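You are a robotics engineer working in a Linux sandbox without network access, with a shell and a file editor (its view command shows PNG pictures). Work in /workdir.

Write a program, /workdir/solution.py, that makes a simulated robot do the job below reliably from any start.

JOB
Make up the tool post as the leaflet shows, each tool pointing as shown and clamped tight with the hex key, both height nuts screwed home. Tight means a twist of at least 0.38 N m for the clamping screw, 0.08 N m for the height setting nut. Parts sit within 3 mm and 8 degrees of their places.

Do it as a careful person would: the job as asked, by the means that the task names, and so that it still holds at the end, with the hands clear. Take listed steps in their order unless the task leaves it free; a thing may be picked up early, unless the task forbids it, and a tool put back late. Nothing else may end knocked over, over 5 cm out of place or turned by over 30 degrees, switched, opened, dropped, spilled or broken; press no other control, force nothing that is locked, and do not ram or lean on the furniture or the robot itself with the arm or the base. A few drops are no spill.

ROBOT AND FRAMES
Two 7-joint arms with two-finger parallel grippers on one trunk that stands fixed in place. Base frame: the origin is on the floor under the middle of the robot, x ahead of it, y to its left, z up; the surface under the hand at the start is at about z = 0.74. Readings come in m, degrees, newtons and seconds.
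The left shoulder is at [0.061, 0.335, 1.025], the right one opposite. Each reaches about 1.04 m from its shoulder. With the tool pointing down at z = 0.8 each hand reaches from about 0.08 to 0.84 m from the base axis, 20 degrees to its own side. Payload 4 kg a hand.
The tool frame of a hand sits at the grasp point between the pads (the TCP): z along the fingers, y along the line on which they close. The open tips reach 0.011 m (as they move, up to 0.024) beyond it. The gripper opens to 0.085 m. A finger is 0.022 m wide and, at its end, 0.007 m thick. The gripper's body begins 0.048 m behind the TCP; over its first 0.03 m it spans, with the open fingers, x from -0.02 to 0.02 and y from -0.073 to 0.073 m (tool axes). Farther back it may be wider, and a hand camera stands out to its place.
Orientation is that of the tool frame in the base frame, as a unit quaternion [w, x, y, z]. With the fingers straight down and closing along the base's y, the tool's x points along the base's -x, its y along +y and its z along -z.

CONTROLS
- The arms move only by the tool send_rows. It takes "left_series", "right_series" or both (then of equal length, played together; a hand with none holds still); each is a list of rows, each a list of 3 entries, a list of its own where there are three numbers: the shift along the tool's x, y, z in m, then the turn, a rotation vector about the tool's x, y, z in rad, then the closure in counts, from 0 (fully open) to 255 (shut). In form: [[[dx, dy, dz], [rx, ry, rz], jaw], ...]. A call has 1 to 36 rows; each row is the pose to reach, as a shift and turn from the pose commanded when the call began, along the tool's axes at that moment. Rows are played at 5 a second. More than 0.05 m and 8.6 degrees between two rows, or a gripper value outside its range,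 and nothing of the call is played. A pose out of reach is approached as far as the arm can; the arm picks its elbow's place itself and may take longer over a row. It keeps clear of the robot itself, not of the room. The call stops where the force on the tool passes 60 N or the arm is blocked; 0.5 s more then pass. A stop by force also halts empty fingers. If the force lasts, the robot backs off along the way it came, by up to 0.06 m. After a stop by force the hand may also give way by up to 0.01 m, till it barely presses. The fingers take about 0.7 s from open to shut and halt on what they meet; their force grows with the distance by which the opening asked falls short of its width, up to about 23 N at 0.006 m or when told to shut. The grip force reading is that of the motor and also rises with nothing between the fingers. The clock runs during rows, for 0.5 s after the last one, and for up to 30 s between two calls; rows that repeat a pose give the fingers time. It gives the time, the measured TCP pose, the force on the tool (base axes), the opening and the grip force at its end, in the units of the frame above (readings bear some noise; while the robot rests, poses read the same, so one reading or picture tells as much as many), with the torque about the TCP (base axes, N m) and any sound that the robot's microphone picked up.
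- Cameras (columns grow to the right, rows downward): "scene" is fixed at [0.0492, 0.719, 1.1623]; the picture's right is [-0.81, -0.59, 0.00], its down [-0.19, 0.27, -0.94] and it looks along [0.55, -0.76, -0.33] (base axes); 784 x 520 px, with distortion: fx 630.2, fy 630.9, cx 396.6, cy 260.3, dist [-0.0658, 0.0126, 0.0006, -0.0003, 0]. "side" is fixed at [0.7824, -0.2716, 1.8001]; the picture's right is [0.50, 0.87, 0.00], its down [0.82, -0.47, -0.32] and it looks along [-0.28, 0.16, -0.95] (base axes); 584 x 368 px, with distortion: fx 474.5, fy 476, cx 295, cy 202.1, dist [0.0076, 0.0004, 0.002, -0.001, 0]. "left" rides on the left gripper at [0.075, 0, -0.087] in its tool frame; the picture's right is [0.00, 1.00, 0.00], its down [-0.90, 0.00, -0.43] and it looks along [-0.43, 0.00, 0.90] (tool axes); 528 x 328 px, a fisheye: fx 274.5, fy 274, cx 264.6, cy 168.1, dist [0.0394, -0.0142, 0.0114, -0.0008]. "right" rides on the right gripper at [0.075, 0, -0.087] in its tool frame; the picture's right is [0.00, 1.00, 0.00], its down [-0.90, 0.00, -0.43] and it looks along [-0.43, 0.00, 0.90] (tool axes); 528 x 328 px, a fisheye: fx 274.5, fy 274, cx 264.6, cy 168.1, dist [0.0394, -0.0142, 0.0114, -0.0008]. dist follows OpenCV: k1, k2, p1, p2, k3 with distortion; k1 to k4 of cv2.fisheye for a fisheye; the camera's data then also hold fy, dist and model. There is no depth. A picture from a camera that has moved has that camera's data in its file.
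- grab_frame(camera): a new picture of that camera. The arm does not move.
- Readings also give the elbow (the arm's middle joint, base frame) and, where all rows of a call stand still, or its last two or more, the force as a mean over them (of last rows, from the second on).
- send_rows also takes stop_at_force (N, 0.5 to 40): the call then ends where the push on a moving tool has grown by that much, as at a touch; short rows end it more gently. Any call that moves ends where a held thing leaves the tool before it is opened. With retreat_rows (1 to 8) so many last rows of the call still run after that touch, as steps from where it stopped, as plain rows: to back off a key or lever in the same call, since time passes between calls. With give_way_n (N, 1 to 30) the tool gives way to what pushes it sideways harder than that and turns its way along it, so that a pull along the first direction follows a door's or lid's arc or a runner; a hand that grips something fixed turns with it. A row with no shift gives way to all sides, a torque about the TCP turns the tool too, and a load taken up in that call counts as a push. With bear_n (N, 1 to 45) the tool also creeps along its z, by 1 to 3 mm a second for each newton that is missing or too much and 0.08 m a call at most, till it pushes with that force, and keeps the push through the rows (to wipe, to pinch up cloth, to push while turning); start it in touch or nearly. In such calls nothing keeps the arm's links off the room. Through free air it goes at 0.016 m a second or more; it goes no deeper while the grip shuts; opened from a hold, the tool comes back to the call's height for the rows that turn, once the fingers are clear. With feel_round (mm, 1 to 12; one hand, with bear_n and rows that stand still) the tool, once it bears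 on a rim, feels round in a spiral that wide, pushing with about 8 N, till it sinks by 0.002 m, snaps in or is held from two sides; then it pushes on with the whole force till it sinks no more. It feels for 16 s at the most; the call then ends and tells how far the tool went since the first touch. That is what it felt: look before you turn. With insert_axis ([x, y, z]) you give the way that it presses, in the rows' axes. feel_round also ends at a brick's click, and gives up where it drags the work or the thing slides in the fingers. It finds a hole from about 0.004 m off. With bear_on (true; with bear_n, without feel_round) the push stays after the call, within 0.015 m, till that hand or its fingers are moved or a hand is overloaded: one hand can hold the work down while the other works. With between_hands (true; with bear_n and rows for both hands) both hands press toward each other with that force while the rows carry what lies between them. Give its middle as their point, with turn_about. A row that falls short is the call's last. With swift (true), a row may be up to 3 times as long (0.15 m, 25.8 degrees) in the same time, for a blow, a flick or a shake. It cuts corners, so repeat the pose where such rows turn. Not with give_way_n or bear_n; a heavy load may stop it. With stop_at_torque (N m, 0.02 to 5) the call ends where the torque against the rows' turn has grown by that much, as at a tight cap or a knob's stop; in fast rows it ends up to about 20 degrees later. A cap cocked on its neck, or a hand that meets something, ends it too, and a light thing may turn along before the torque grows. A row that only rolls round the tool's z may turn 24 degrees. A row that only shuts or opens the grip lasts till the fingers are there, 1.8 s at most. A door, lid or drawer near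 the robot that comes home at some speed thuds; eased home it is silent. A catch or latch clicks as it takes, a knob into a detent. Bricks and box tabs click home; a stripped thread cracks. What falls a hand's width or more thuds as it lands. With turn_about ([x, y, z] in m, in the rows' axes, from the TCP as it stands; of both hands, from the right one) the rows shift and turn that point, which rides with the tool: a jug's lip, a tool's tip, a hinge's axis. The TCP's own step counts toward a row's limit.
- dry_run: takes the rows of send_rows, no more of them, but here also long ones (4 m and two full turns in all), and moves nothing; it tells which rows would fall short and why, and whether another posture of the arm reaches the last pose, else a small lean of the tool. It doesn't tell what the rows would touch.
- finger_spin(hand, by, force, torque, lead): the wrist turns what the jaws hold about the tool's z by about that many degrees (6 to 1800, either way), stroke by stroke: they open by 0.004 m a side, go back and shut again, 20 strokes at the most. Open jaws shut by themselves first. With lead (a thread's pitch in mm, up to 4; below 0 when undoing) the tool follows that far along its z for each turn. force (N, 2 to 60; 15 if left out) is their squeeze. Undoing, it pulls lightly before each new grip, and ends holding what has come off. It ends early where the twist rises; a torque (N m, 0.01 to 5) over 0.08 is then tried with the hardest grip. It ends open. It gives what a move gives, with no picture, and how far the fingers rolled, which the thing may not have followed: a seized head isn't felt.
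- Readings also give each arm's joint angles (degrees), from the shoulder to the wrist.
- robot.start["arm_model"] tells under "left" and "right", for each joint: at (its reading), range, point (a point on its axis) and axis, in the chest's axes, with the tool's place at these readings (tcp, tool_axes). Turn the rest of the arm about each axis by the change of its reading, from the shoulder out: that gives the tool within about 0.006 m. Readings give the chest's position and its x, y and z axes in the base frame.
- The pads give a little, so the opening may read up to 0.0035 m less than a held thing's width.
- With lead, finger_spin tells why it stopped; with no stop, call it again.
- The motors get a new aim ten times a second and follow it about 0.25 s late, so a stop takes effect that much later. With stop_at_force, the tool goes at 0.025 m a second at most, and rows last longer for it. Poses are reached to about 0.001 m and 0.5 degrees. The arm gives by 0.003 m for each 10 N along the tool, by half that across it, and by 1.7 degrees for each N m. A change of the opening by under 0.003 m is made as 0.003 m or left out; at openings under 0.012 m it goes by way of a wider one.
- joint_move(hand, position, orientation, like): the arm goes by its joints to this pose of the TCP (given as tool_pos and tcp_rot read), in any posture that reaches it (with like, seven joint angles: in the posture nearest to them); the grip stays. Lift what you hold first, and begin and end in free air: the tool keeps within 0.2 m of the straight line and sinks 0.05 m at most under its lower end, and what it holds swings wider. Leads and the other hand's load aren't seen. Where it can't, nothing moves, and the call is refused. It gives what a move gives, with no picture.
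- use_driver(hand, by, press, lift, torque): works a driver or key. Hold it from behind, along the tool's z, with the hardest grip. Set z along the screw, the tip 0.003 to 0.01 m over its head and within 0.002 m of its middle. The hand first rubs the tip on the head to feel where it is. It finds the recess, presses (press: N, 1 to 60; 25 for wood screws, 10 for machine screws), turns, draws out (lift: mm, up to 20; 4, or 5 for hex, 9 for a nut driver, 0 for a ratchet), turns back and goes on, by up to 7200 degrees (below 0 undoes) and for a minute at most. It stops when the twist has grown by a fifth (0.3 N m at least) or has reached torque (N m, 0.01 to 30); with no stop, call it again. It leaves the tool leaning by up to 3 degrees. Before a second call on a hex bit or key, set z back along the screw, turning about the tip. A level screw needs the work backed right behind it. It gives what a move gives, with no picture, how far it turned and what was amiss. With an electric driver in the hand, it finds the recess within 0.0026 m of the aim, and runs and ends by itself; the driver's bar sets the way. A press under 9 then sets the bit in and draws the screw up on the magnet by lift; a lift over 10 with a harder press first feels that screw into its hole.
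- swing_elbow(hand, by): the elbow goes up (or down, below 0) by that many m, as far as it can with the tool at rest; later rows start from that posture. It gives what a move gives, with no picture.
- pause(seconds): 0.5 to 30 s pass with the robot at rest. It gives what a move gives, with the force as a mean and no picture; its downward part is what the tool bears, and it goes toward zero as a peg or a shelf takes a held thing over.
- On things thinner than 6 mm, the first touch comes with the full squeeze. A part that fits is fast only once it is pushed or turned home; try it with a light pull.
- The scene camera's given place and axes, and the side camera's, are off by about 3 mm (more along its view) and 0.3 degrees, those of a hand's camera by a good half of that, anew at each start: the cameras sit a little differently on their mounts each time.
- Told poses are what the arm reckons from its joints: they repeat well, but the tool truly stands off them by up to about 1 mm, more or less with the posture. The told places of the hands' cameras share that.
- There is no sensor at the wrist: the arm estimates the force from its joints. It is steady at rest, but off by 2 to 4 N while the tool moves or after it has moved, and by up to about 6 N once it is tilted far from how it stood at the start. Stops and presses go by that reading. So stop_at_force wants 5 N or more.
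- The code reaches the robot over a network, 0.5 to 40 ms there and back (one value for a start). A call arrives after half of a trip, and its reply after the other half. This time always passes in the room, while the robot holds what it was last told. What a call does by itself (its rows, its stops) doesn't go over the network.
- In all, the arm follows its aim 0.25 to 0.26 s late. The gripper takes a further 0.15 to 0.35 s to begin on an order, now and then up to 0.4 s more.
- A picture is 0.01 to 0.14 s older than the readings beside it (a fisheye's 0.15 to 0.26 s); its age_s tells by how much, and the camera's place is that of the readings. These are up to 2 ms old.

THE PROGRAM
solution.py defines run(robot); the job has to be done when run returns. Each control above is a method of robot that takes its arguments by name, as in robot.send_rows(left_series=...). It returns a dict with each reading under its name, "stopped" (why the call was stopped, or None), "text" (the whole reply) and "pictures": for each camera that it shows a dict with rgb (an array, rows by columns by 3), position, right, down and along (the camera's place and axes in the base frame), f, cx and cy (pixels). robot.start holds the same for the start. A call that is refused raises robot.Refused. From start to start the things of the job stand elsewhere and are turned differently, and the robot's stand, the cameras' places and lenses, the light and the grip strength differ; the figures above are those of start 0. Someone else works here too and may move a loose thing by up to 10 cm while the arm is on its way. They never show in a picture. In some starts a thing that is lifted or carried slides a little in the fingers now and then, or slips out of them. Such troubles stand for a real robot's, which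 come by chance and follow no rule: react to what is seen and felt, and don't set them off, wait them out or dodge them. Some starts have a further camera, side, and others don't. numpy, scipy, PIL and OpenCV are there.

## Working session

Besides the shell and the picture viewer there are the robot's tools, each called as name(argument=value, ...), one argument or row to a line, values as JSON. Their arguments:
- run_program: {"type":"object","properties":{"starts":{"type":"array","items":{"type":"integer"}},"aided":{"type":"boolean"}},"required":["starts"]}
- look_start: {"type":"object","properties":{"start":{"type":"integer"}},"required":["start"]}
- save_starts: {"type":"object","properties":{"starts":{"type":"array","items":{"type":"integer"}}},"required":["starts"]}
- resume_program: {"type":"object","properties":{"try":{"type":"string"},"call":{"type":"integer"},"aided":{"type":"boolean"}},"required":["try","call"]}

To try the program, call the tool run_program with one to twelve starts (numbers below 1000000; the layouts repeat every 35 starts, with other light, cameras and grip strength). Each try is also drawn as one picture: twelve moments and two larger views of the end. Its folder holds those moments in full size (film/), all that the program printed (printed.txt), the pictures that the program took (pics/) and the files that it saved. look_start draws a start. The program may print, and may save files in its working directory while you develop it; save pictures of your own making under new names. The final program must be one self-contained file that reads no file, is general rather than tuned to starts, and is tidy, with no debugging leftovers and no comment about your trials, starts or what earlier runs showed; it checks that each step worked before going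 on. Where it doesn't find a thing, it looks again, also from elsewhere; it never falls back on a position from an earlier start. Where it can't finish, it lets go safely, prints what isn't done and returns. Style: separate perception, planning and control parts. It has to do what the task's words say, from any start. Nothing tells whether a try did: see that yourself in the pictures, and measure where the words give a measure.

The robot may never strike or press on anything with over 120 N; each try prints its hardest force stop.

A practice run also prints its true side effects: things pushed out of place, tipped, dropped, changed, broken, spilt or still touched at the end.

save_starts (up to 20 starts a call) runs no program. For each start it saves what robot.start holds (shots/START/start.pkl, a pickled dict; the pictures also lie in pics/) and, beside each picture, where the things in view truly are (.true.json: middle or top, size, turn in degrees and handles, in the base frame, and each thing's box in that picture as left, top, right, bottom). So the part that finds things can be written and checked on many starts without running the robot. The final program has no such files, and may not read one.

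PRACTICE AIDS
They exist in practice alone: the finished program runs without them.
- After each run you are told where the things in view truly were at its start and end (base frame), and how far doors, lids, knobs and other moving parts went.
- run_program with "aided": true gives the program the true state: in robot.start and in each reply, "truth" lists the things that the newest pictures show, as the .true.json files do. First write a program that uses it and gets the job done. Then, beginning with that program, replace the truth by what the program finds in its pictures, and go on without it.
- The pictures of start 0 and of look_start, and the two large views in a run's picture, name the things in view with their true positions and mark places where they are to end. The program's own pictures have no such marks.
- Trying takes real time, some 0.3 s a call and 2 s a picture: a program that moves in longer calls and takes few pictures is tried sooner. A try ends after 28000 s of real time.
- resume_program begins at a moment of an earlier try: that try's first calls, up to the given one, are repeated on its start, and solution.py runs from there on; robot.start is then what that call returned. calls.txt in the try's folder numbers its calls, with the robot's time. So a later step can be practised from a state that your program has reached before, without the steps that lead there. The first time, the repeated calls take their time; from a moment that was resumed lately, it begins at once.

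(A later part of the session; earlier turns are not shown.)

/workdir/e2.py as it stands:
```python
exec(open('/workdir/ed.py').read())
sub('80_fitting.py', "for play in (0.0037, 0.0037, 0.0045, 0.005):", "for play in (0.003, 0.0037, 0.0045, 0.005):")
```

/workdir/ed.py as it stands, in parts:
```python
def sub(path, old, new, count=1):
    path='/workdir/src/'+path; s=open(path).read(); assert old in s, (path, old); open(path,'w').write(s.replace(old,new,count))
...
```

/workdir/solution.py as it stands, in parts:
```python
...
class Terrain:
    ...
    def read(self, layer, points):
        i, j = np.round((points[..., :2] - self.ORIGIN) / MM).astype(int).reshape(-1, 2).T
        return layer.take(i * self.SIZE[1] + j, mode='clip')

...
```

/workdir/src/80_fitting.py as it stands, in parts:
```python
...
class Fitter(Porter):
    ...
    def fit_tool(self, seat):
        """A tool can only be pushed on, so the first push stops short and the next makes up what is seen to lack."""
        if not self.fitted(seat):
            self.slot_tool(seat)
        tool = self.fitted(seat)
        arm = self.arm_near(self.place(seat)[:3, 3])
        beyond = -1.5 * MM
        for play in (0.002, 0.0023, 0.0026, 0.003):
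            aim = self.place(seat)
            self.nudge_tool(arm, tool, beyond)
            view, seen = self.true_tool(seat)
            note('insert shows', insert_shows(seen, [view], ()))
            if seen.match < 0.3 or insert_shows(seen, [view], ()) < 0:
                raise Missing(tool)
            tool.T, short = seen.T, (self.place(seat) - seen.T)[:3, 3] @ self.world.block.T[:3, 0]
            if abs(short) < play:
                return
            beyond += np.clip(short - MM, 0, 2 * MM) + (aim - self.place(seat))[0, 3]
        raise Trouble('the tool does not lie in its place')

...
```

run_program(
  starts=[9,12,126,30],
  aided=true,
)

```text
start 9: the program ran to its end; ended at 527 s after 312 calls; force stops 0; side effects: none; picture: runs/061_start9/film.png
truly, at the start (base frame, m): locking plunger middle [0.677, -0.306, 0.757], turned 55.0 degrees; cam spindle middle [0.479, -0.262, 0.762], turned -8.0 degrees; spare tool holder middle [0.787, -0.492, 0.768], turned 52.0 degrees; spare turning tool middle [0.615, -0.25, 0.752], turned -167.0 degrees; locking plunger middle [0.574, 0.011, 0.75], turned -60.0 degrees; cam spindle middle [0.645, 0.109, 0.771], turned 15.0 degrees; spare tool holder middle [0.6, 0.273, 0.768], turned 26.0 degrees; spare turning tool middle [0.77, 0.222, 0.754], turned -33.0 degrees; clamping screw middle [0.683, -0.41, 0.754], turned -11.0 degrees; clamping screw middle [0.63, -0.42, 0.765], turned -90.0 degrees; height setting nut middle [0.75, -0.257, 0.755], turned -41.0 degrees; clamping screw middle [0.671, 0.071, 0.754], turned -120.0 degrees; clamping screw middle [0.612, 0.18, 0.754], turned -65.0 degrees; height setting nut middle [0.739, 0.106, 0.764], turned 135.0 degrees; second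 holder board middle [0.656, 0.12, 0.759], turned -87.0 degrees; large hex key middle [0.513, -0.16, 0.759], turned -110.0 degrees
truly, at the end (base frame, m): locking plunger middle [0.677, -0.306, 0.757], turned 55.0 degrees; cam spindle middle [0.479, -0.262, 0.762], turned -8.0 degrees; spare tool holder middle [0.669, -0.18, 0.798], turned -90.0 degrees; spare turning tool middle [0.661, -0.187, 0.786], turned -89.0 degrees; locking plunger middle [0.574, 0.011, 0.75], turned -60.0 degrees; cam spindle middle [0.645, 0.109, 0.771], turned 15.0 degrees; spare tool holder middle [0.669, -0.06, 0.798], turned 90.0 degrees; spare turning tool middle [0.674, -0.053, 0.786], turned 89.0 degrees; clamping screw middle [0.683, -0.41, 0.754], turned -11.0 degrees; clamping screw middle [0.63, -0.42, 0.765], turned -90.0 degrees; height setting nut middle [0.75, -0.257, 0.755], turned -41.0 degrees; clamping screw middle [0.671, 0.071, 0.754], turned -120.0 degrees; clamping screw middle [0.612, 0.18, 0.754], turned -65.0 degrees; height setting nut middle [0.739, 0.106, 0.764], turned 135.0 degrees; tool post block middle [0.669, -0.12, 0.781], turned -90.0 degrees; large hex key middle [0.513, -0.16, 0.759], turned -110.0 degrees
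191 fit the right holder: the holder did not go in

start 12: the program ran to its end; ended at 396 s after 257 calls; force stops 0; side effects: none; picture: runs/061_start12/film.png
truly, at the start (base frame, m): locking plunger middle [0.526, -0.358, 0.748], turned 89.0 degrees; cam spindle middle [0.654, -0.287, 0.771], turned -29.0 degrees; spare tool holder middle [0.647, -0.163, 0.777], turned 20.0 degrees; spare turning tool middle [0.605, -0.325, 0.746], turned -90.0 degrees; locking plunger middle [0.442, 0.313, 0.748], turned 94.0 degrees; cam spindle middle [0.58, 0.225, 0.773], turned -90.0 degrees; spare tool holder middle [0.433, 0.226, 0.768], turned -17.0 degrees; spare turning tool middle [0.546, 0.148, 0.751], turned 10.0 degrees; clamping screw middle [0.58, -0.22, 0.765], turned -90.0 degrees; clamping screw middle [0.585, -0.283, 0.754], turned 123.0 degrees; height setting nut middle [0.868, -0.228, 0.755], turned 180.0 degrees; clamping screw middle [0.58, 0.28, 0.765], turned -90.0 degrees; clamping screw middle [0.614, 0.3, 0.754], turned -30.0 degrees; height setting nut middle [0.697, 0.335, 0.764], turned -154.0 degrees; first holder board middle [0.605, -0.215, 0.759], turned -90.0 degrees; large hex key middle [0.475, 0.009, 0.759], turned -85.0 degrees
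truly, at the end (base frame, m): locking plunger middle [0.526, -0.358, 0.748], turned 89.0 degrees; cam spindle middle [0.654, -0.287, 0.771], turned -29.0 degrees; spare tool holder middle [0.655, -0.029, 0.798], turned -90.0 degrees; spare turning tool middle [0.647, -0.037, 0.786], turned -89.0 degrees; locking plunger middle [0.442, 0.313, 0.748], turned 94.0 degrees; cam spindle middle [0.58, 0.225, 0.773], turned -90.0 degrees; spare tool holder middle [0.655, 0.09, 0.798], turned 90.0 degrees; spare turning tool middle [0.664, 0.097, 0.786], turned 89.0 degrees; clamping screw middle [0.58, -0.22, 0.765], turned -90.0 degrees; clamping screw middle [0.585, -0.283, 0.754], turned 123.0 degrees; height setting nut middle [0.868, -0.228, 0.755], turned 180.0 degrees; clamping screw middle [0.58, 0.28, 0.765], turned -90.0 degrees; clamping screw middle [0.614, 0.3, 0.754], turned -30.0 degrees; height setting nut middle [0.697, 0.335, 0.764], turned -154.0 degrees; tool post block middle [0.655, 0.03, 0.781], turned -90.0 degrees; large hex key middle [0.475, 0.009, 0.759], turned -85.0 degrees

start 126: the program ran to its end; ended at 466 s after 298 calls; force stops 0; side effects: post rest was pushed out of place; post base was pushed out of place; picture: runs/061_start126/film.png
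truly, at the start (base frame, m): locking plunger middle [0.579, -0.176, 0.752], turned 153.0 degrees; cam spindle middle [0.581, -0.23, 0.762], turned -17.0 degrees; spare tool holder middle [0.701, -0.054, 0.768], turned 95.0 degrees; spare turning tool middle [0.727, -0.26, 0.754], turned -178.0 degrees; locking plunger middle [0.517, 0.293, 0.748], turned 167.0 degrees; cam spindle middle [0.68, 0.275, 0.773], turned -90.0 degrees; spare tool holder middle [0.619, 0.333, 0.777], turned -170.0 degrees; spare turning tool middle [0.78, 0.23, 0.754], turned 140.0 degrees; clamping screw middle [0.68, -0.17, 0.765], turned -90.0 degrees; clamping screw middle [0.652, -0.274, 0.745], turned -161.0 degrees; height setting nut middle [0.773, -0.145, 0.764], turned 170.0 degrees; clamping screw middle [0.68, 0.33, 0.765], turned -90.0 degrees; clamping screw middle [0.666, 0.43, 0.745], turned 101.0 degrees; height setting nut middle [0.696, 0.489, 0.755], turned 180.0 degrees; large hex key middle [0.585, 0.124, 0.759], turned -79.0 degrees; hex key rest middle [0.585, 0.124, 0.748], turned -79.0 degrees
truly, at the end (base frame, m): locking plunger middle [0.579, -0.176, 0.752], turned 153.0 degrees; cam spindle middle [0.581, -0.23, 0.762], turned -17.0 degrees; spare tool holder middle [0.656, 0.019, 0.798], turned -89.0 degrees; spare turning tool middle [0.648, 0.012, 0.786], turned -89.0 degrees; locking plunger middle [0.517, 0.293, 0.748], turned 167.0 degrees; cam spindle middle [0.68, 0.275, 0.773], turned -90.0 degrees; spare tool holder middle [0.655, 0.138, 0.798], turned 90.0 degrees; spare turning tool middle [0.662, 0.146, 0.786], turned 89.0 degrees; clamping screw middle [0.68, -0.17, 0.765], turned -90.0 degrees; clamping screw middle [0.652, -0.274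, 0.745], turned -161.0 degrees; height setting nut middle [0.773, -0.145, 0.764], turned 170.0 degrees; clamping screw middle [0.68, 0.33, 0.765], turned -90.0 degrees; clamping screw middle [0.666, 0.43, 0.745], turned 101.0 degrees; height setting nut middle [0.696, 0.489, 0.755], turned 180.0 degrees; tool post block middle [0.655, 0.079, 0.781], turned -90.0 degrees; large hex key middle [0.534, 0.113, 0.759], turned -79.0 degrees
121 fit the left holder: a holder is not where it should be

start 30: the program ran to its end; ended at 426 s after 266 calls; force stops 0; side effects: none; picture: runs/061_start30/film.png
truly, at the start (base frame, m): locking plunger middle [0.515, 0.028, 0.748], turned 69.0 degrees; cam spindle middle [0.475, -0.343, 0.771], turned -114.0 degrees; spare tool holder middle [0.64, -0.222, 0.777], turned -122.0 degrees; spare turning tool middle [0.61, -0.374, 0.746], turned 88.0 degrees; locking plunger middle [0.509, 0.355, 0.748], turned 69.0 degrees; cam spindle middle [0.53, 0.175, 0.773], turned -90.0 degrees; spare tool holder middle [0.431, 0.171, 0.776], turned 134.0 degrees; spare turning tool middle [0.694, 0.299, 0.746], turned -5.0 degrees; clamping screw middle [0.545, -0.268, 0.765], turned -89.0 degrees; clamping screw middle [0.546, -0.318, 0.765], turned -89.0 degrees; height setting nut middle [0.405, -0.179, 0.755], turned -42.0 degrees; clamping screw middle [0.565, 0.23, 0.754], turned -161.0 degrees; clamping screw middle [0.483, 0.321, 0.745], turned 88.0 degrees; height setting nut middle [0.583, 0.296, 0.764], turned -97.0 degrees; first holder board middle [0.57, -0.263, 0.759], turned -89.0 degrees; large hex key middle [0.412, -0.04, 0.759], turned -70.0 degrees
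truly, at the end (base frame, m): locking plunger middle [0.515, 0.028, 0.748], turned 69.0 degrees; cam spindle middle [0.475, -0.343, 0.771], turned -114.0 degrees; spare tool holder middle [0.605, -0.08, 0.798], turned -90.0 degrees; spare turning tool middle [0.597, -0.087, 0.786], turned -89.0 degrees; locking plunger middle [0.509, 0.355, 0.748], turned 69.0 degrees; cam spindle middle [0.53, 0.175, 0.773], turned -90.0 degrees; spare tool holder middle [0.605, 0.04, 0.798], turned 90.0 degrees; spare turning tool middle [0.613, 0.047, 0.786], turned 89.0 degrees; clamping screw middle [0.545, -0.268, 0.765], turned -89.0 degrees; clamping screw middle [0.546, -0.318, 0.765], turned -89.0 degrees; height setting nut middle [0.405, -0.179, 0.755], turned -42.0 degrees; clamping screw middle [0.565, 0.229, 0.754], turned -161.0 degrees; clamping screw middle [0.483, 0.321, 0.745], turned 88.0 degrees; height setting nut middle [0.583, 0.296, 0.764], turned -97.0 degrees; tool post block middle [0.605, -0.02, 0.781], turned -90.0 degrees; large hex key middle [0.412, -0.04, 0.759], turned -70.0 degrees
```

```bash
cd /workdir; for r in runs/061_start*; do echo == $r; grep -E "swing|nudged|trued|DRIFT.*tool|^fit" $r/log.txt | cut -c1-170| head -24; done; sed -n '/fit the right holder 0/,/fit the left tool/p' runs/061_start9/log.txt | cut -c1-200 | tail -32
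```

```text
== runs/061_start12
   182 nudged [-0.06 -0.05  0.25] [-2.5 -1.2 -0.7] 0.0 
   187 swing -1.44 [-2.94 -0.03  0.05] 0.58 TRUE [ 1.37 -0.62  1.13] yaw 89.0 -2 tilt 0 0.1 
   192 nudged [ 0.3   0.25 -0.35] [-1.8  1.1  2.2] 0.0 
   197 swing -1.6 [-0.66 -0.38  0.03] 0.54 TRUE [ 1.7  -0.29  1.14] yaw 89.0 -2 tilt 0 0.1 
   198 DRIFT  left tool [ 0.9 -0.2  0.4 -1. ]
   232 nudged [ 0.28 -0.42  0.12] [-0.9 -2.5  0.4] 5.0 
   236 swing 0.18 [-2.91 -0.72  0.01] 0.7 TRUE [1.57 0.89 1.36] yaw -89.0 180 tilt 0 0.1 
   240 nudged [ 0.39 -0.09 -0.38] [ 0.3 -1.9  0.9] 6.1 
   244 swing 0.16 [-0.62 -0.79 -0.02] 0.7 TRUE [1.07 1.33 1.37] yaw -89.0 179 tilt 0 0.1 
   245 DRIFT  right tool [-0.2  0.4  0.6  1. ]
   250 swing -1.0 [1.16 0.76 0.06] 0.68 TRUE [ 0.35 -1.36  1.12] yaw 89.0 -2 tilt 0 0.1 
   256 swing 1.05 [-0.26 -1.73  0.04] 0.67 TRUE [-0.04  1.73  1.31] yaw -89.0 179 tilt 0 0.1 
== runs/061_start126
fit the left holder: a holder is not where it should be
   239 nudged [ 0.64 -0.12 -0.  ] [-0.2  0.6 -0.2] 0.0 
   244 swing -1.4 [-1.35 -0.15  0.07] 0.54 TRUE [ 0.   -0.97  0.58] yaw 89.0 -1 tilt 0 0.0 
   245 DRIFT  left tool [-0.3 -0.3  0.5 -1. ]
   283 nudged [ 0.65 -0.44 -0.09] [ 0.4  1.  -0.4] 4.9 
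   287 swing -0.36 [-1.5  -0.38  0.01] 0.69 TRUE [ 0.5  -1.35  0.65] yaw -89.0 180 tilt 0 0.0 
   288 DRIFT  right tool [0.1 0.3 0.5 1. ]
   292 swing -1.57 [-0.79 -0.01  0.  ] 0.6 TRUE [ 0.46 -3.04  0.65] yaw 89.0 -1 tilt 0 0.0 
   297 swing -0.69 [-1.43 -0.37 -0.  ] 0.69 TRUE [ 0.4  -0.85  0.66] yaw -89.0 179 tilt 0 0.0 
== runs/061_start30
   182 nudged [ 0.03 -0.35  0.02] [-3.6  2.8  0.1] 0.0 
   187 swing -1.73 [-1.17 -0.15  0.03] 0.61 TRUE [ 0.35 -0.41  0.81] yaw 89.0 -2 tilt 0 0.1 
   188 DRIFT  left tool [-0.1 -0.2  0.4 -1. ]
   249 nudged [0.45 0.09 0.83] [-0.6 -1.6  0.2] 4.8 
   253 swing 0.32 [-0.27 -0.68 -0.01] 0.74 TRUE [0.66 0.37 1.08] yaw -89.0 180 tilt 0 0.1 
   254 DRIFT  right tool [-0.   0.4  0.6  1. ]
   259 swing -0.9 [ 0.42  0.57 -0.01] 0.68 TRUE [-1.17 -1.48  0.85] yaw 89.0 -2 tilt 0 0.1 
   265 swing 1.48 [ 0.54 -2.    0.06] 0.7 TRUE [-0.06  1.96  1.01] yaw -89.0 179 tilt 0 0.1 
== runs/061_start9
fit the right holder: the holder did not go in
   248 nudged [0.   0.38 0.47] [0.8 0.4 0.3] 0.0 
   253 swing -1.41 [-1.67 -0.27  0.01] 0.57 TRUE [-0.6   0.45  0.83] yaw 89.0 -1 tilt 0 0.0 
   254 DRIFT  left tool [-2.  -0.3  0.5 -1. ]
   289 nudged [ 0.24 -0.39 -0.51] [ 0.2 -0.5  0.5] 4.8 
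   293 swing -0.34 [-3.34 -0.35 -0.01] 0.74 TRUE [0.59 0.31 0.86] yaw -89.0 179 tilt 0 0.0 
   297 nudged [-0.22 -0.11  0.69] [-0.1  0.4  1.2] 4.1 
   301 swing 0.04 [-1.67 -0.72 -0.01] 0.75 TRUE [0.71 0.44 0.85] yaw -89.0 179 tilt 0 0.0 
   302 DRIFT  right tool [-0.4  0.3  0.5  1. ]
   306 swing -1.17 [-3.39  0.17  0.02] 0.53 TRUE [ 0.95 -1.07  0.82] yaw 89.0 -1 tilt 0 0.0 
   311 swing -0.31 [-1.42 -0.58 -0.04] 0.71 TRUE [0.76 0.86 0.88] yaw -89.0 179 tilt 0 0.0 
== 163 fit the right holder 0 t 272.0 wall 295 cpu 83
   163 plan holder pick r g16 tilt18 | place r g16 tilt17
   170 inspect holder [-0.37 -0.52  0.16] 0.66 TRUE [0.23 0.74 0.46] yaw 52.0 52 tilt 0 0.2 
   170 plan holder pick r g16 tilt17 | place r g16 tilt17
   174 hover [ 0.05 -0.14  0.11] 0.79 TRUE [0.25 0.78 0.38] yaw 52.0 52 tilt 0 0.2 
   176 took 7.7 7.3 29.1 1.21 
   178 gauge [-0.24  0.51  0.  ] [ 0.23 -0.38  0.05] 0.76 TRUE [-0.16  0.79  0.1 ] yaw 52.0 52 tilt 0 0.2 
   178 plan holder place r g16 tilt17
   182 block [-0.64  0.55  0.  ] 0.75 
   182 gauge [ 0.03 -0.87 -0.  ] [-0.02  0.06  0.01] 0.73 TRUE [-0.68 -0.25  0.23] yaw -90.0 -90 tilt 0 0.3 
  # 184 308.6 send_rows ['stopped in row 4 (right hand): force'] [-0.6 -1.5 -4.5]
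   184 insert [ -0.07 -60.13  76.22] 39.92 
  # 185 325.7 send_rows ['the right tool went since the first touch: [0.0032, -0.002, -0.0008]'] [-2.2  0.   1.8]
   185 felt [  3.68 -61.69  75.36] 39.06 
  # 186 327.0 send_rows ['stopped in row 3 (right hand): force'] [-0.8 -1.7 -2.5]
  # 187 328.2 send_rows ['stopped in row 3 (right hand): force'] [-0.3 -1.  -2.9]
  # 188 345.3 send_rows ['the right tool went since the first touch: [0.0005, -0.0026, -0.001]'] [ 2.1 -1.5  2.3]
   188 felt [  4.94 -65.65  74.24] 37.94 
  # 189 346.6 send_rows ['stopped in row 4 (right hand): force'] [ 1.2 -1.5 -2.6]
  # 190 347.8 send_rows ['stopped in row 3 (right hand): force'] [ 1.  -0.5 -4.5]
fit the right holder: the holder did not go in
== 192 fit the right holder 1 t 348.9 wall 352 cpu 86
   192 plan holder place r g16 tilt17
   196 block [0.24 0.01 0.  ] 0.61 
   196 slid? 0.23 0.73 
   196 gauge [ 3.44  1.13 -1.9 ] [ -5.98   9.98 -14.6 ] 0.73 TRUE [ 0.03 -1.52  2.32] yaw -73.0 -74 tilt 11 10.3 
   198 insert [  0.25 -60.36  37.46] 1.16 
   204 block [-0.07 -1.   -0.  ] 0.65 
   204 stray? 0.73 0.73 [ 0.39 -0.73 -0.59] TRUE [-0.39  0.27  1.38] yaw -90.0 -90 tilt 0 0.7 
   208 height -0.49 [-4.2  1.6 13.9] 
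   210 DRIFT  right holder [-0.9  0.   0.2  0. ]
== 210 fit the left tool 0 t 374.8 wall 375 cpu 91
```

```bash
cd /workdir; cat > e3.py <<'EOF'
exec(open('/workdir/ed.py').read())
sub('80_fitting.py', "for play in (0.002, 0.0023, 0.0026, 0.003):", "for play in (0.0016, 0.0022, 0.0026, 0.003):")
EOF
python3 e3.py; ./build.sh; python3 lint.py; awk 'length>120' solution.py; grep -n -i -E "note\(|# dev|truth|pickle|open\(|FORCE\b|debug|trial|start [0-9]|earlier run|TODO" solution.py | grep -v -i "force" ; grep -n "FORCE" solution.py; grep -n "print(" solution.py; sed -n 1,45p solution.py; python3 -c "import ast;ast.parse(open('solution.py').read())"; wc solution.py
```

```text
3403 solution.py
[]
        """Look at a tool, and push its point back if that has swung out of the slot; gives the view and what it shows."""
3358:                print(f'{name}: {error}')
3399:        print('Not done: ' + ', '.join(name for name, _ in steps) if steps else 'The tool post is made up.')
"""Make up the quick-change tool post as its leaflet shows.

Sections: geometry, shapes of the things, perception, planning, control, and the job itself.
Lengths are in metres (the shape tables in millimetres), angles in degrees, poses are 4 x 4 matrices.
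"""
import collections
import functools
import itertools
import math

import cv2
import numpy as np
from scipy import ndimage
from scipy.sparse import csgraph
from scipy.spatial import ConvexHull, cKDTree
from scipy.spatial.transform import Rotation

# ======================================================================================================
# Geometry
# ======================================================================================================

MM = 0.001
BENCH = 0.74
X, Y, Z = np.eye(3)


def unit(v):
    v = np.asarray(v, float)
    return v / (np.linalg.norm(v, axis=-1, keepdims=True) + 1e-12)


def spin(vector):
    """Rotation matrix of a rotation vector in radians."""
    return cv2.Rodrigues(np.array(vector, float))[0]


def rotvec(matrix):
    return Rotation.from_matrix(matrix).as_rotvec()


def rot(axis, degrees):
    return spin(unit(axis) * math.radians(degrees))


def swing(a, b):
  3403  22177 176167 solution.py
```

```bash
cd /workdir; cat src/84_key.py | grep -v "^\s*note("
```

```text
KEY_DOWN = pose(rotation=rot(Y, 90)) @ pose([-0.0327, 0, -0.0917])    # the key, standing on its short end
SOCKET_DEPTH, LEVER = 0.0047, 0.055
TIGHT = 0.7    # N m on the key; well over what is asked for, as the arm feels it only roughly


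class Tightener(Fitter):
    """Work with the hex key."""

    def __init__(self, robot):
        super().__init__(robot)
        self.key_used = False
        self.misses = collections.Counter()    # for each arm, how often it did not get the key into a screw

    def head(self, seat):
        return apply(self.place(seat), 0.028 * Z)

    def key_poses(self, seat, height):
        return [pose(self.head(seat) + height * Z, rot(Z, yaw)) @ KEY_DOWN for yaw in range(0, 360, 15)]

    def can_drive(self, arm, seat, shift=0.0):
        return arm.reach.slack(pose(self.head(seat) + 0.065 * Z + shift, DOWN)) > 0.011

    def holding_key(self):
        return any(arm.held and arm.held.kind is KEYS for arm in self.arms)

    def take_key(self, arm, seat):
        key = self.spare(KEYS, self.head(seat))
        if self.other(arm).held is key and self.other(arm).grasp is GRASPS[KEYS][0]:
            self.return_key()
        if not self.key_used:
            self.inspect(self.arm_near(key.middle), key)
            self.world.note_key_home(key)
            self.key_used = True
        self.bring(key, Goal(self.key_poses(seat, 0.005), fitting_leads(KEYS), 0.015 * Z, arm))

    def return_key(self):
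        key, home = self.spare(KEYS, self.world.block.middle), self.world.key_home

        def at_home():
            return np.linalg.norm(apply(key.T - home, KEY.corners), axis=1).max() < 0.025

        if key not in self.loose() or not at_home():
            step = self.bring(key, Goal([home], resting_leads(KEYS)))
            self.put_down(step.arm, step.T)
        self.inspect(self.arm_near(key.middle), key)
        if not at_home():
            raise Trouble('the key does not lie in its place')

    def tighten(self, seat):
        """A screw falls to the arm nearer to the block if that one reaches it, so the key seldom changes hands.

        Where an arm keeps missing the socket, the other one takes over. A key that is in no hand may have fallen on a
        tool that is not yet clamped.
        """
        if not (self.fitted(seat) and self.fitted(seat).snug):
            if self.holding_key():
                self.return_key()
            self.fit_screw(seat)
        if not self.holding_key():
            for slot in TOOL_SEATS[seat.side < 0:]:
                self.true_tool(slot)
        arm = self.arm_near(self.world.home[:3, 3])
        if not all(self.can_drive(arm, s) for s in SCREW_SEATS if s.side == seat.side):
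            arm = self.arm_near(self.head(seat))
        if self.misses[arm] > self.misses[self.other(arm)] + 2 and self.can_drive(self.other(arm), seat):
            arm = self.other(arm)
        self.take_key(arm, seat)
        if not any(self.turn_key(arm, seat) > TIGHT for _ in range(3)):
            raise Trouble('the key did not get the screw tight')

    def turn_key(self, arm, seat):
        """Set the key in a screw, turn it by its long arm, and draw it out again; gives the twist that was felt."""
        key, axis = arm.held, self.engage(arm, seat)
        arm.glide(turned(arm.T, rot(Z, 4), axis), turn=2, rest=2)
        self.stand_key(arm, axis)
        tool = key.T @ arm.grasp.T
        self.grip_key(arm, key, turned(tool, rot(tool[:3, 1], -math.degrees(LEVER / 0.27)), axis + 0.3 * Z))
        twist = self.wrench(arm, axis)
        self.stand_key(arm, axis)
        self.withdraw_key(arm, key, axis)
        return twist

    def aim_key(self, arm, seat):
        """Find a screw's head and the key's tip by sight, and their heights by a touch on the head's rim.

        Gives the head, and the tip in the tool frame. Two pictures a quarter turn apart show how far the camera is off.
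        """
        tools = [T @ arm.grasp.T for T in self.key_poses(seat, 0.02)]
        tool, views = tools[np.argmin(abs(arm.reach.posture(tools)[2] + 20))], []
        for turn in (0, 90):
            self.go(arm, turned(tool, rot(Z, turn), tool[:3, 3]))
            views.append(arm.look())
        self.sight(views[1])
        heads = [find_head(view, self.place(seat)) for view in views]
        if heads[0] is None or heads[1] is None:
            self.fitted(seat).snug = False
            raise Missing(self.fitted(seat))
        tip = find_key_tip(views, apply(inverse(arm.grasp.T) @ inverse(KEY_DOWN), np.zeros(3)))
        if tip is not None and arm.width < arm.grasp.width + 0.0008:
            error = np.r_[np.linalg.solve((views[1].tool - views[0].tool)[:2, :2], (heads[1] - heads[0])[:2]), 0]
            head, tip = heads[1] - arm.T[:3, :3] @ error, tip - error
            rim = shifted(arm.T, head + 0.004 * arm.T[:3, 1] - apply(arm.T, tip))
            arm.glide(shifted(rim, 0.008 * Z), step=0.006)
            arm.push(shifted(rim, -0.007 * Z), 5, step=0.002)
            longer, ray = (arm.T - rim)[2, 3], tip - CAMERA[:3, 3]
            arm.move(0.002 * Z)
            if abs(longer) < 0.005:
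                return head, tip + longer * ray / ray[2]
        arm.move(0.02 * Z)
        self.set_down(arm)

    def engage(self, arm, seat):
        """Press the key's short end on a screw and roll it, in widening circles, until it sinks in; gives the head.

        Each lap ends with a little way back, which frees a key that has caught in the mouth of the socket.
        """
        head, tip = self.aim_key(arm, seat)
        start = shifted(arm.T, head - apply(arm.T, tip))
        for height in (0.002, 0.0003):
            arm.glide(shifted(start, height * Z), step=0.002, rest=1)
        width = arm.width
        for lap in range(23):
            aim = shifted(start, (arm.T - start)[2, 3] * Z)
            radius, press = (0.6 + 0.4 * (lap // 8)) * MM, 5 + lap // 8
            arm.bear([shifted(turned(aim, rot(Z, -8 * lap - turn), head), radius * level(60 * k + 25 * lap) * (k < 12))
                      for k, turn in enumerate([*range(1, 13), 10, 8])], press)
            sunk = head - apply(arm.T, tip)
            if arm.width > width + 0.0005:
                arm.glide(turned(arm.T, rot(Z, 12), head), turn=2)
                break
            if sunk[2] > 0.002:
                return head
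        self.misses[arm] += 1
        arm.move(0.02 * Z, step=0.004)
        raise Trouble('the key did not get into the screw')

    def stand_key(self, arm, axis):
        """Let go of the key, which stays standing in its screw."""
        key = arm.held
        key.T = pose(axis - SOCKET_DEPTH * Z, rot(Z, heading(np.cross(arm.T[:3, 1], -Z)))) @ KEY_DOWN
        arm.release()

    def grip_key(self, arm, key, tool):
        arm.glide(tool, step=0.01, rest=2)
        taken = arm.take(key, GRASPS[KEYS][0])
        if not taken:
            arm.release()
            arm.move(0.03 * Z)
            raise Missing(key)

    def withdraw_key(self, arm, key, axis):
        """See how the key leans in its screw, take it squarely by the bend again, and draw it out."""
        arm.move(0.025 * Z)
        tip, across = axis - SOCKET_DEPTH * Z, key.T[:3, 1]
        views = [view for s in BOTH for view in self.close_views(arm, key.middle, 1, 0.16, unit(s * across + 0.3 * Z))]
        fits = [Part(KEYS, turned(key.T, rot(Z, yaw) @ rot(across, lean), tip))
                for yaw in (-6, 0, 6) for lean in (0, -4)]
        for fit in fits:
            refit(fit, views, 1.5, 2, self.world.bodies([key]), (6, 4, 2.5, 1.5))
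        best = max(fits, key=lambda fit: fit.match)
        key.T, tip = best.T, apply(best.T @ inverse(KEY_DOWN), np.zeros(3))
        if best.match < KEYS.seen:
            raise Missing(key)
        tool = key.T @ GRASPS[KEYS][0].T
        tool = turned(tool, spin(swing(tool[:3, 1], tool[:3, 1] * [1, 1, 0])), tool[:3, 3])
        self.go(arm, shifted(tool, 0.03 * Z), 0.018)
        self.grip_key(arm, key, tool)
        arm.grip = arm.first_grip = inverse(arm.grasp.T)
        arm.glide(turned(arm.T, spin(swing(arm.T[:3, 2], -Z)), tip), turn=1.5)
        for turn in (0, 3, -6, 3):
            arm.glide(turned(arm.T, rot(Z, turn), tip), turn=2)
            if not arm.move(0.012 * Z, step=0.002, stop_at_force=9):
                break
        arm.move(0.012 * Z)

    def wrench(self, arm, axis):
        """Turn the key by its long arm until the screw holds against it; gives the twist that was felt."""
        start, width, idle = arm.T, arm.width, arm.force
        for turn in range(2, 76, 2):
            arm.glide(turned(start, rot(Z, -turn), axis), turn=1.5, rest=2)
            pried = np.clip((arm.width - width) / 0.0015, 0, 1)
            twist = np.cross(arm.T[:3, 3] - axis, arm.force - idle)[2] + pried * 0.018 * arm.reading('grasp_force')
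            if twist > TIGHT or arm.roll > 172 or np.linalg.norm((arm.force - idle)[:2]) > 18:
                break
        for _ in range(8):
            arm.glide(turned(arm.T, rot(Z, 3), axis), turn=2, rest=2)
            if np.cross(arm.T[:3, 3] - axis, arm.force - idle)[2] < 0.12:
                break
        return twist
```

```bash
cd /workdir; cat > e4.py <<'EOF'
exec(open('/workdir/ed.py').read())
sub('80_fitting.py', '"""Look at a tool, and push its point back if that has swung out of the slot; gives the view and what it shows."""', '"""Look at a tool, and push its point back if it has swung out of the slot; gives the view and the find."""')
EOF
python3 e4.py; ./build.sh; python3 lint.py; awk 'length>120' solution.py; cp solution.py v/final_062.py; cp -r src v/src_062; diff v/final_056.py solution.py | grep -c '^[<>]'
```

```text
3403 solution.py
[]
128
```

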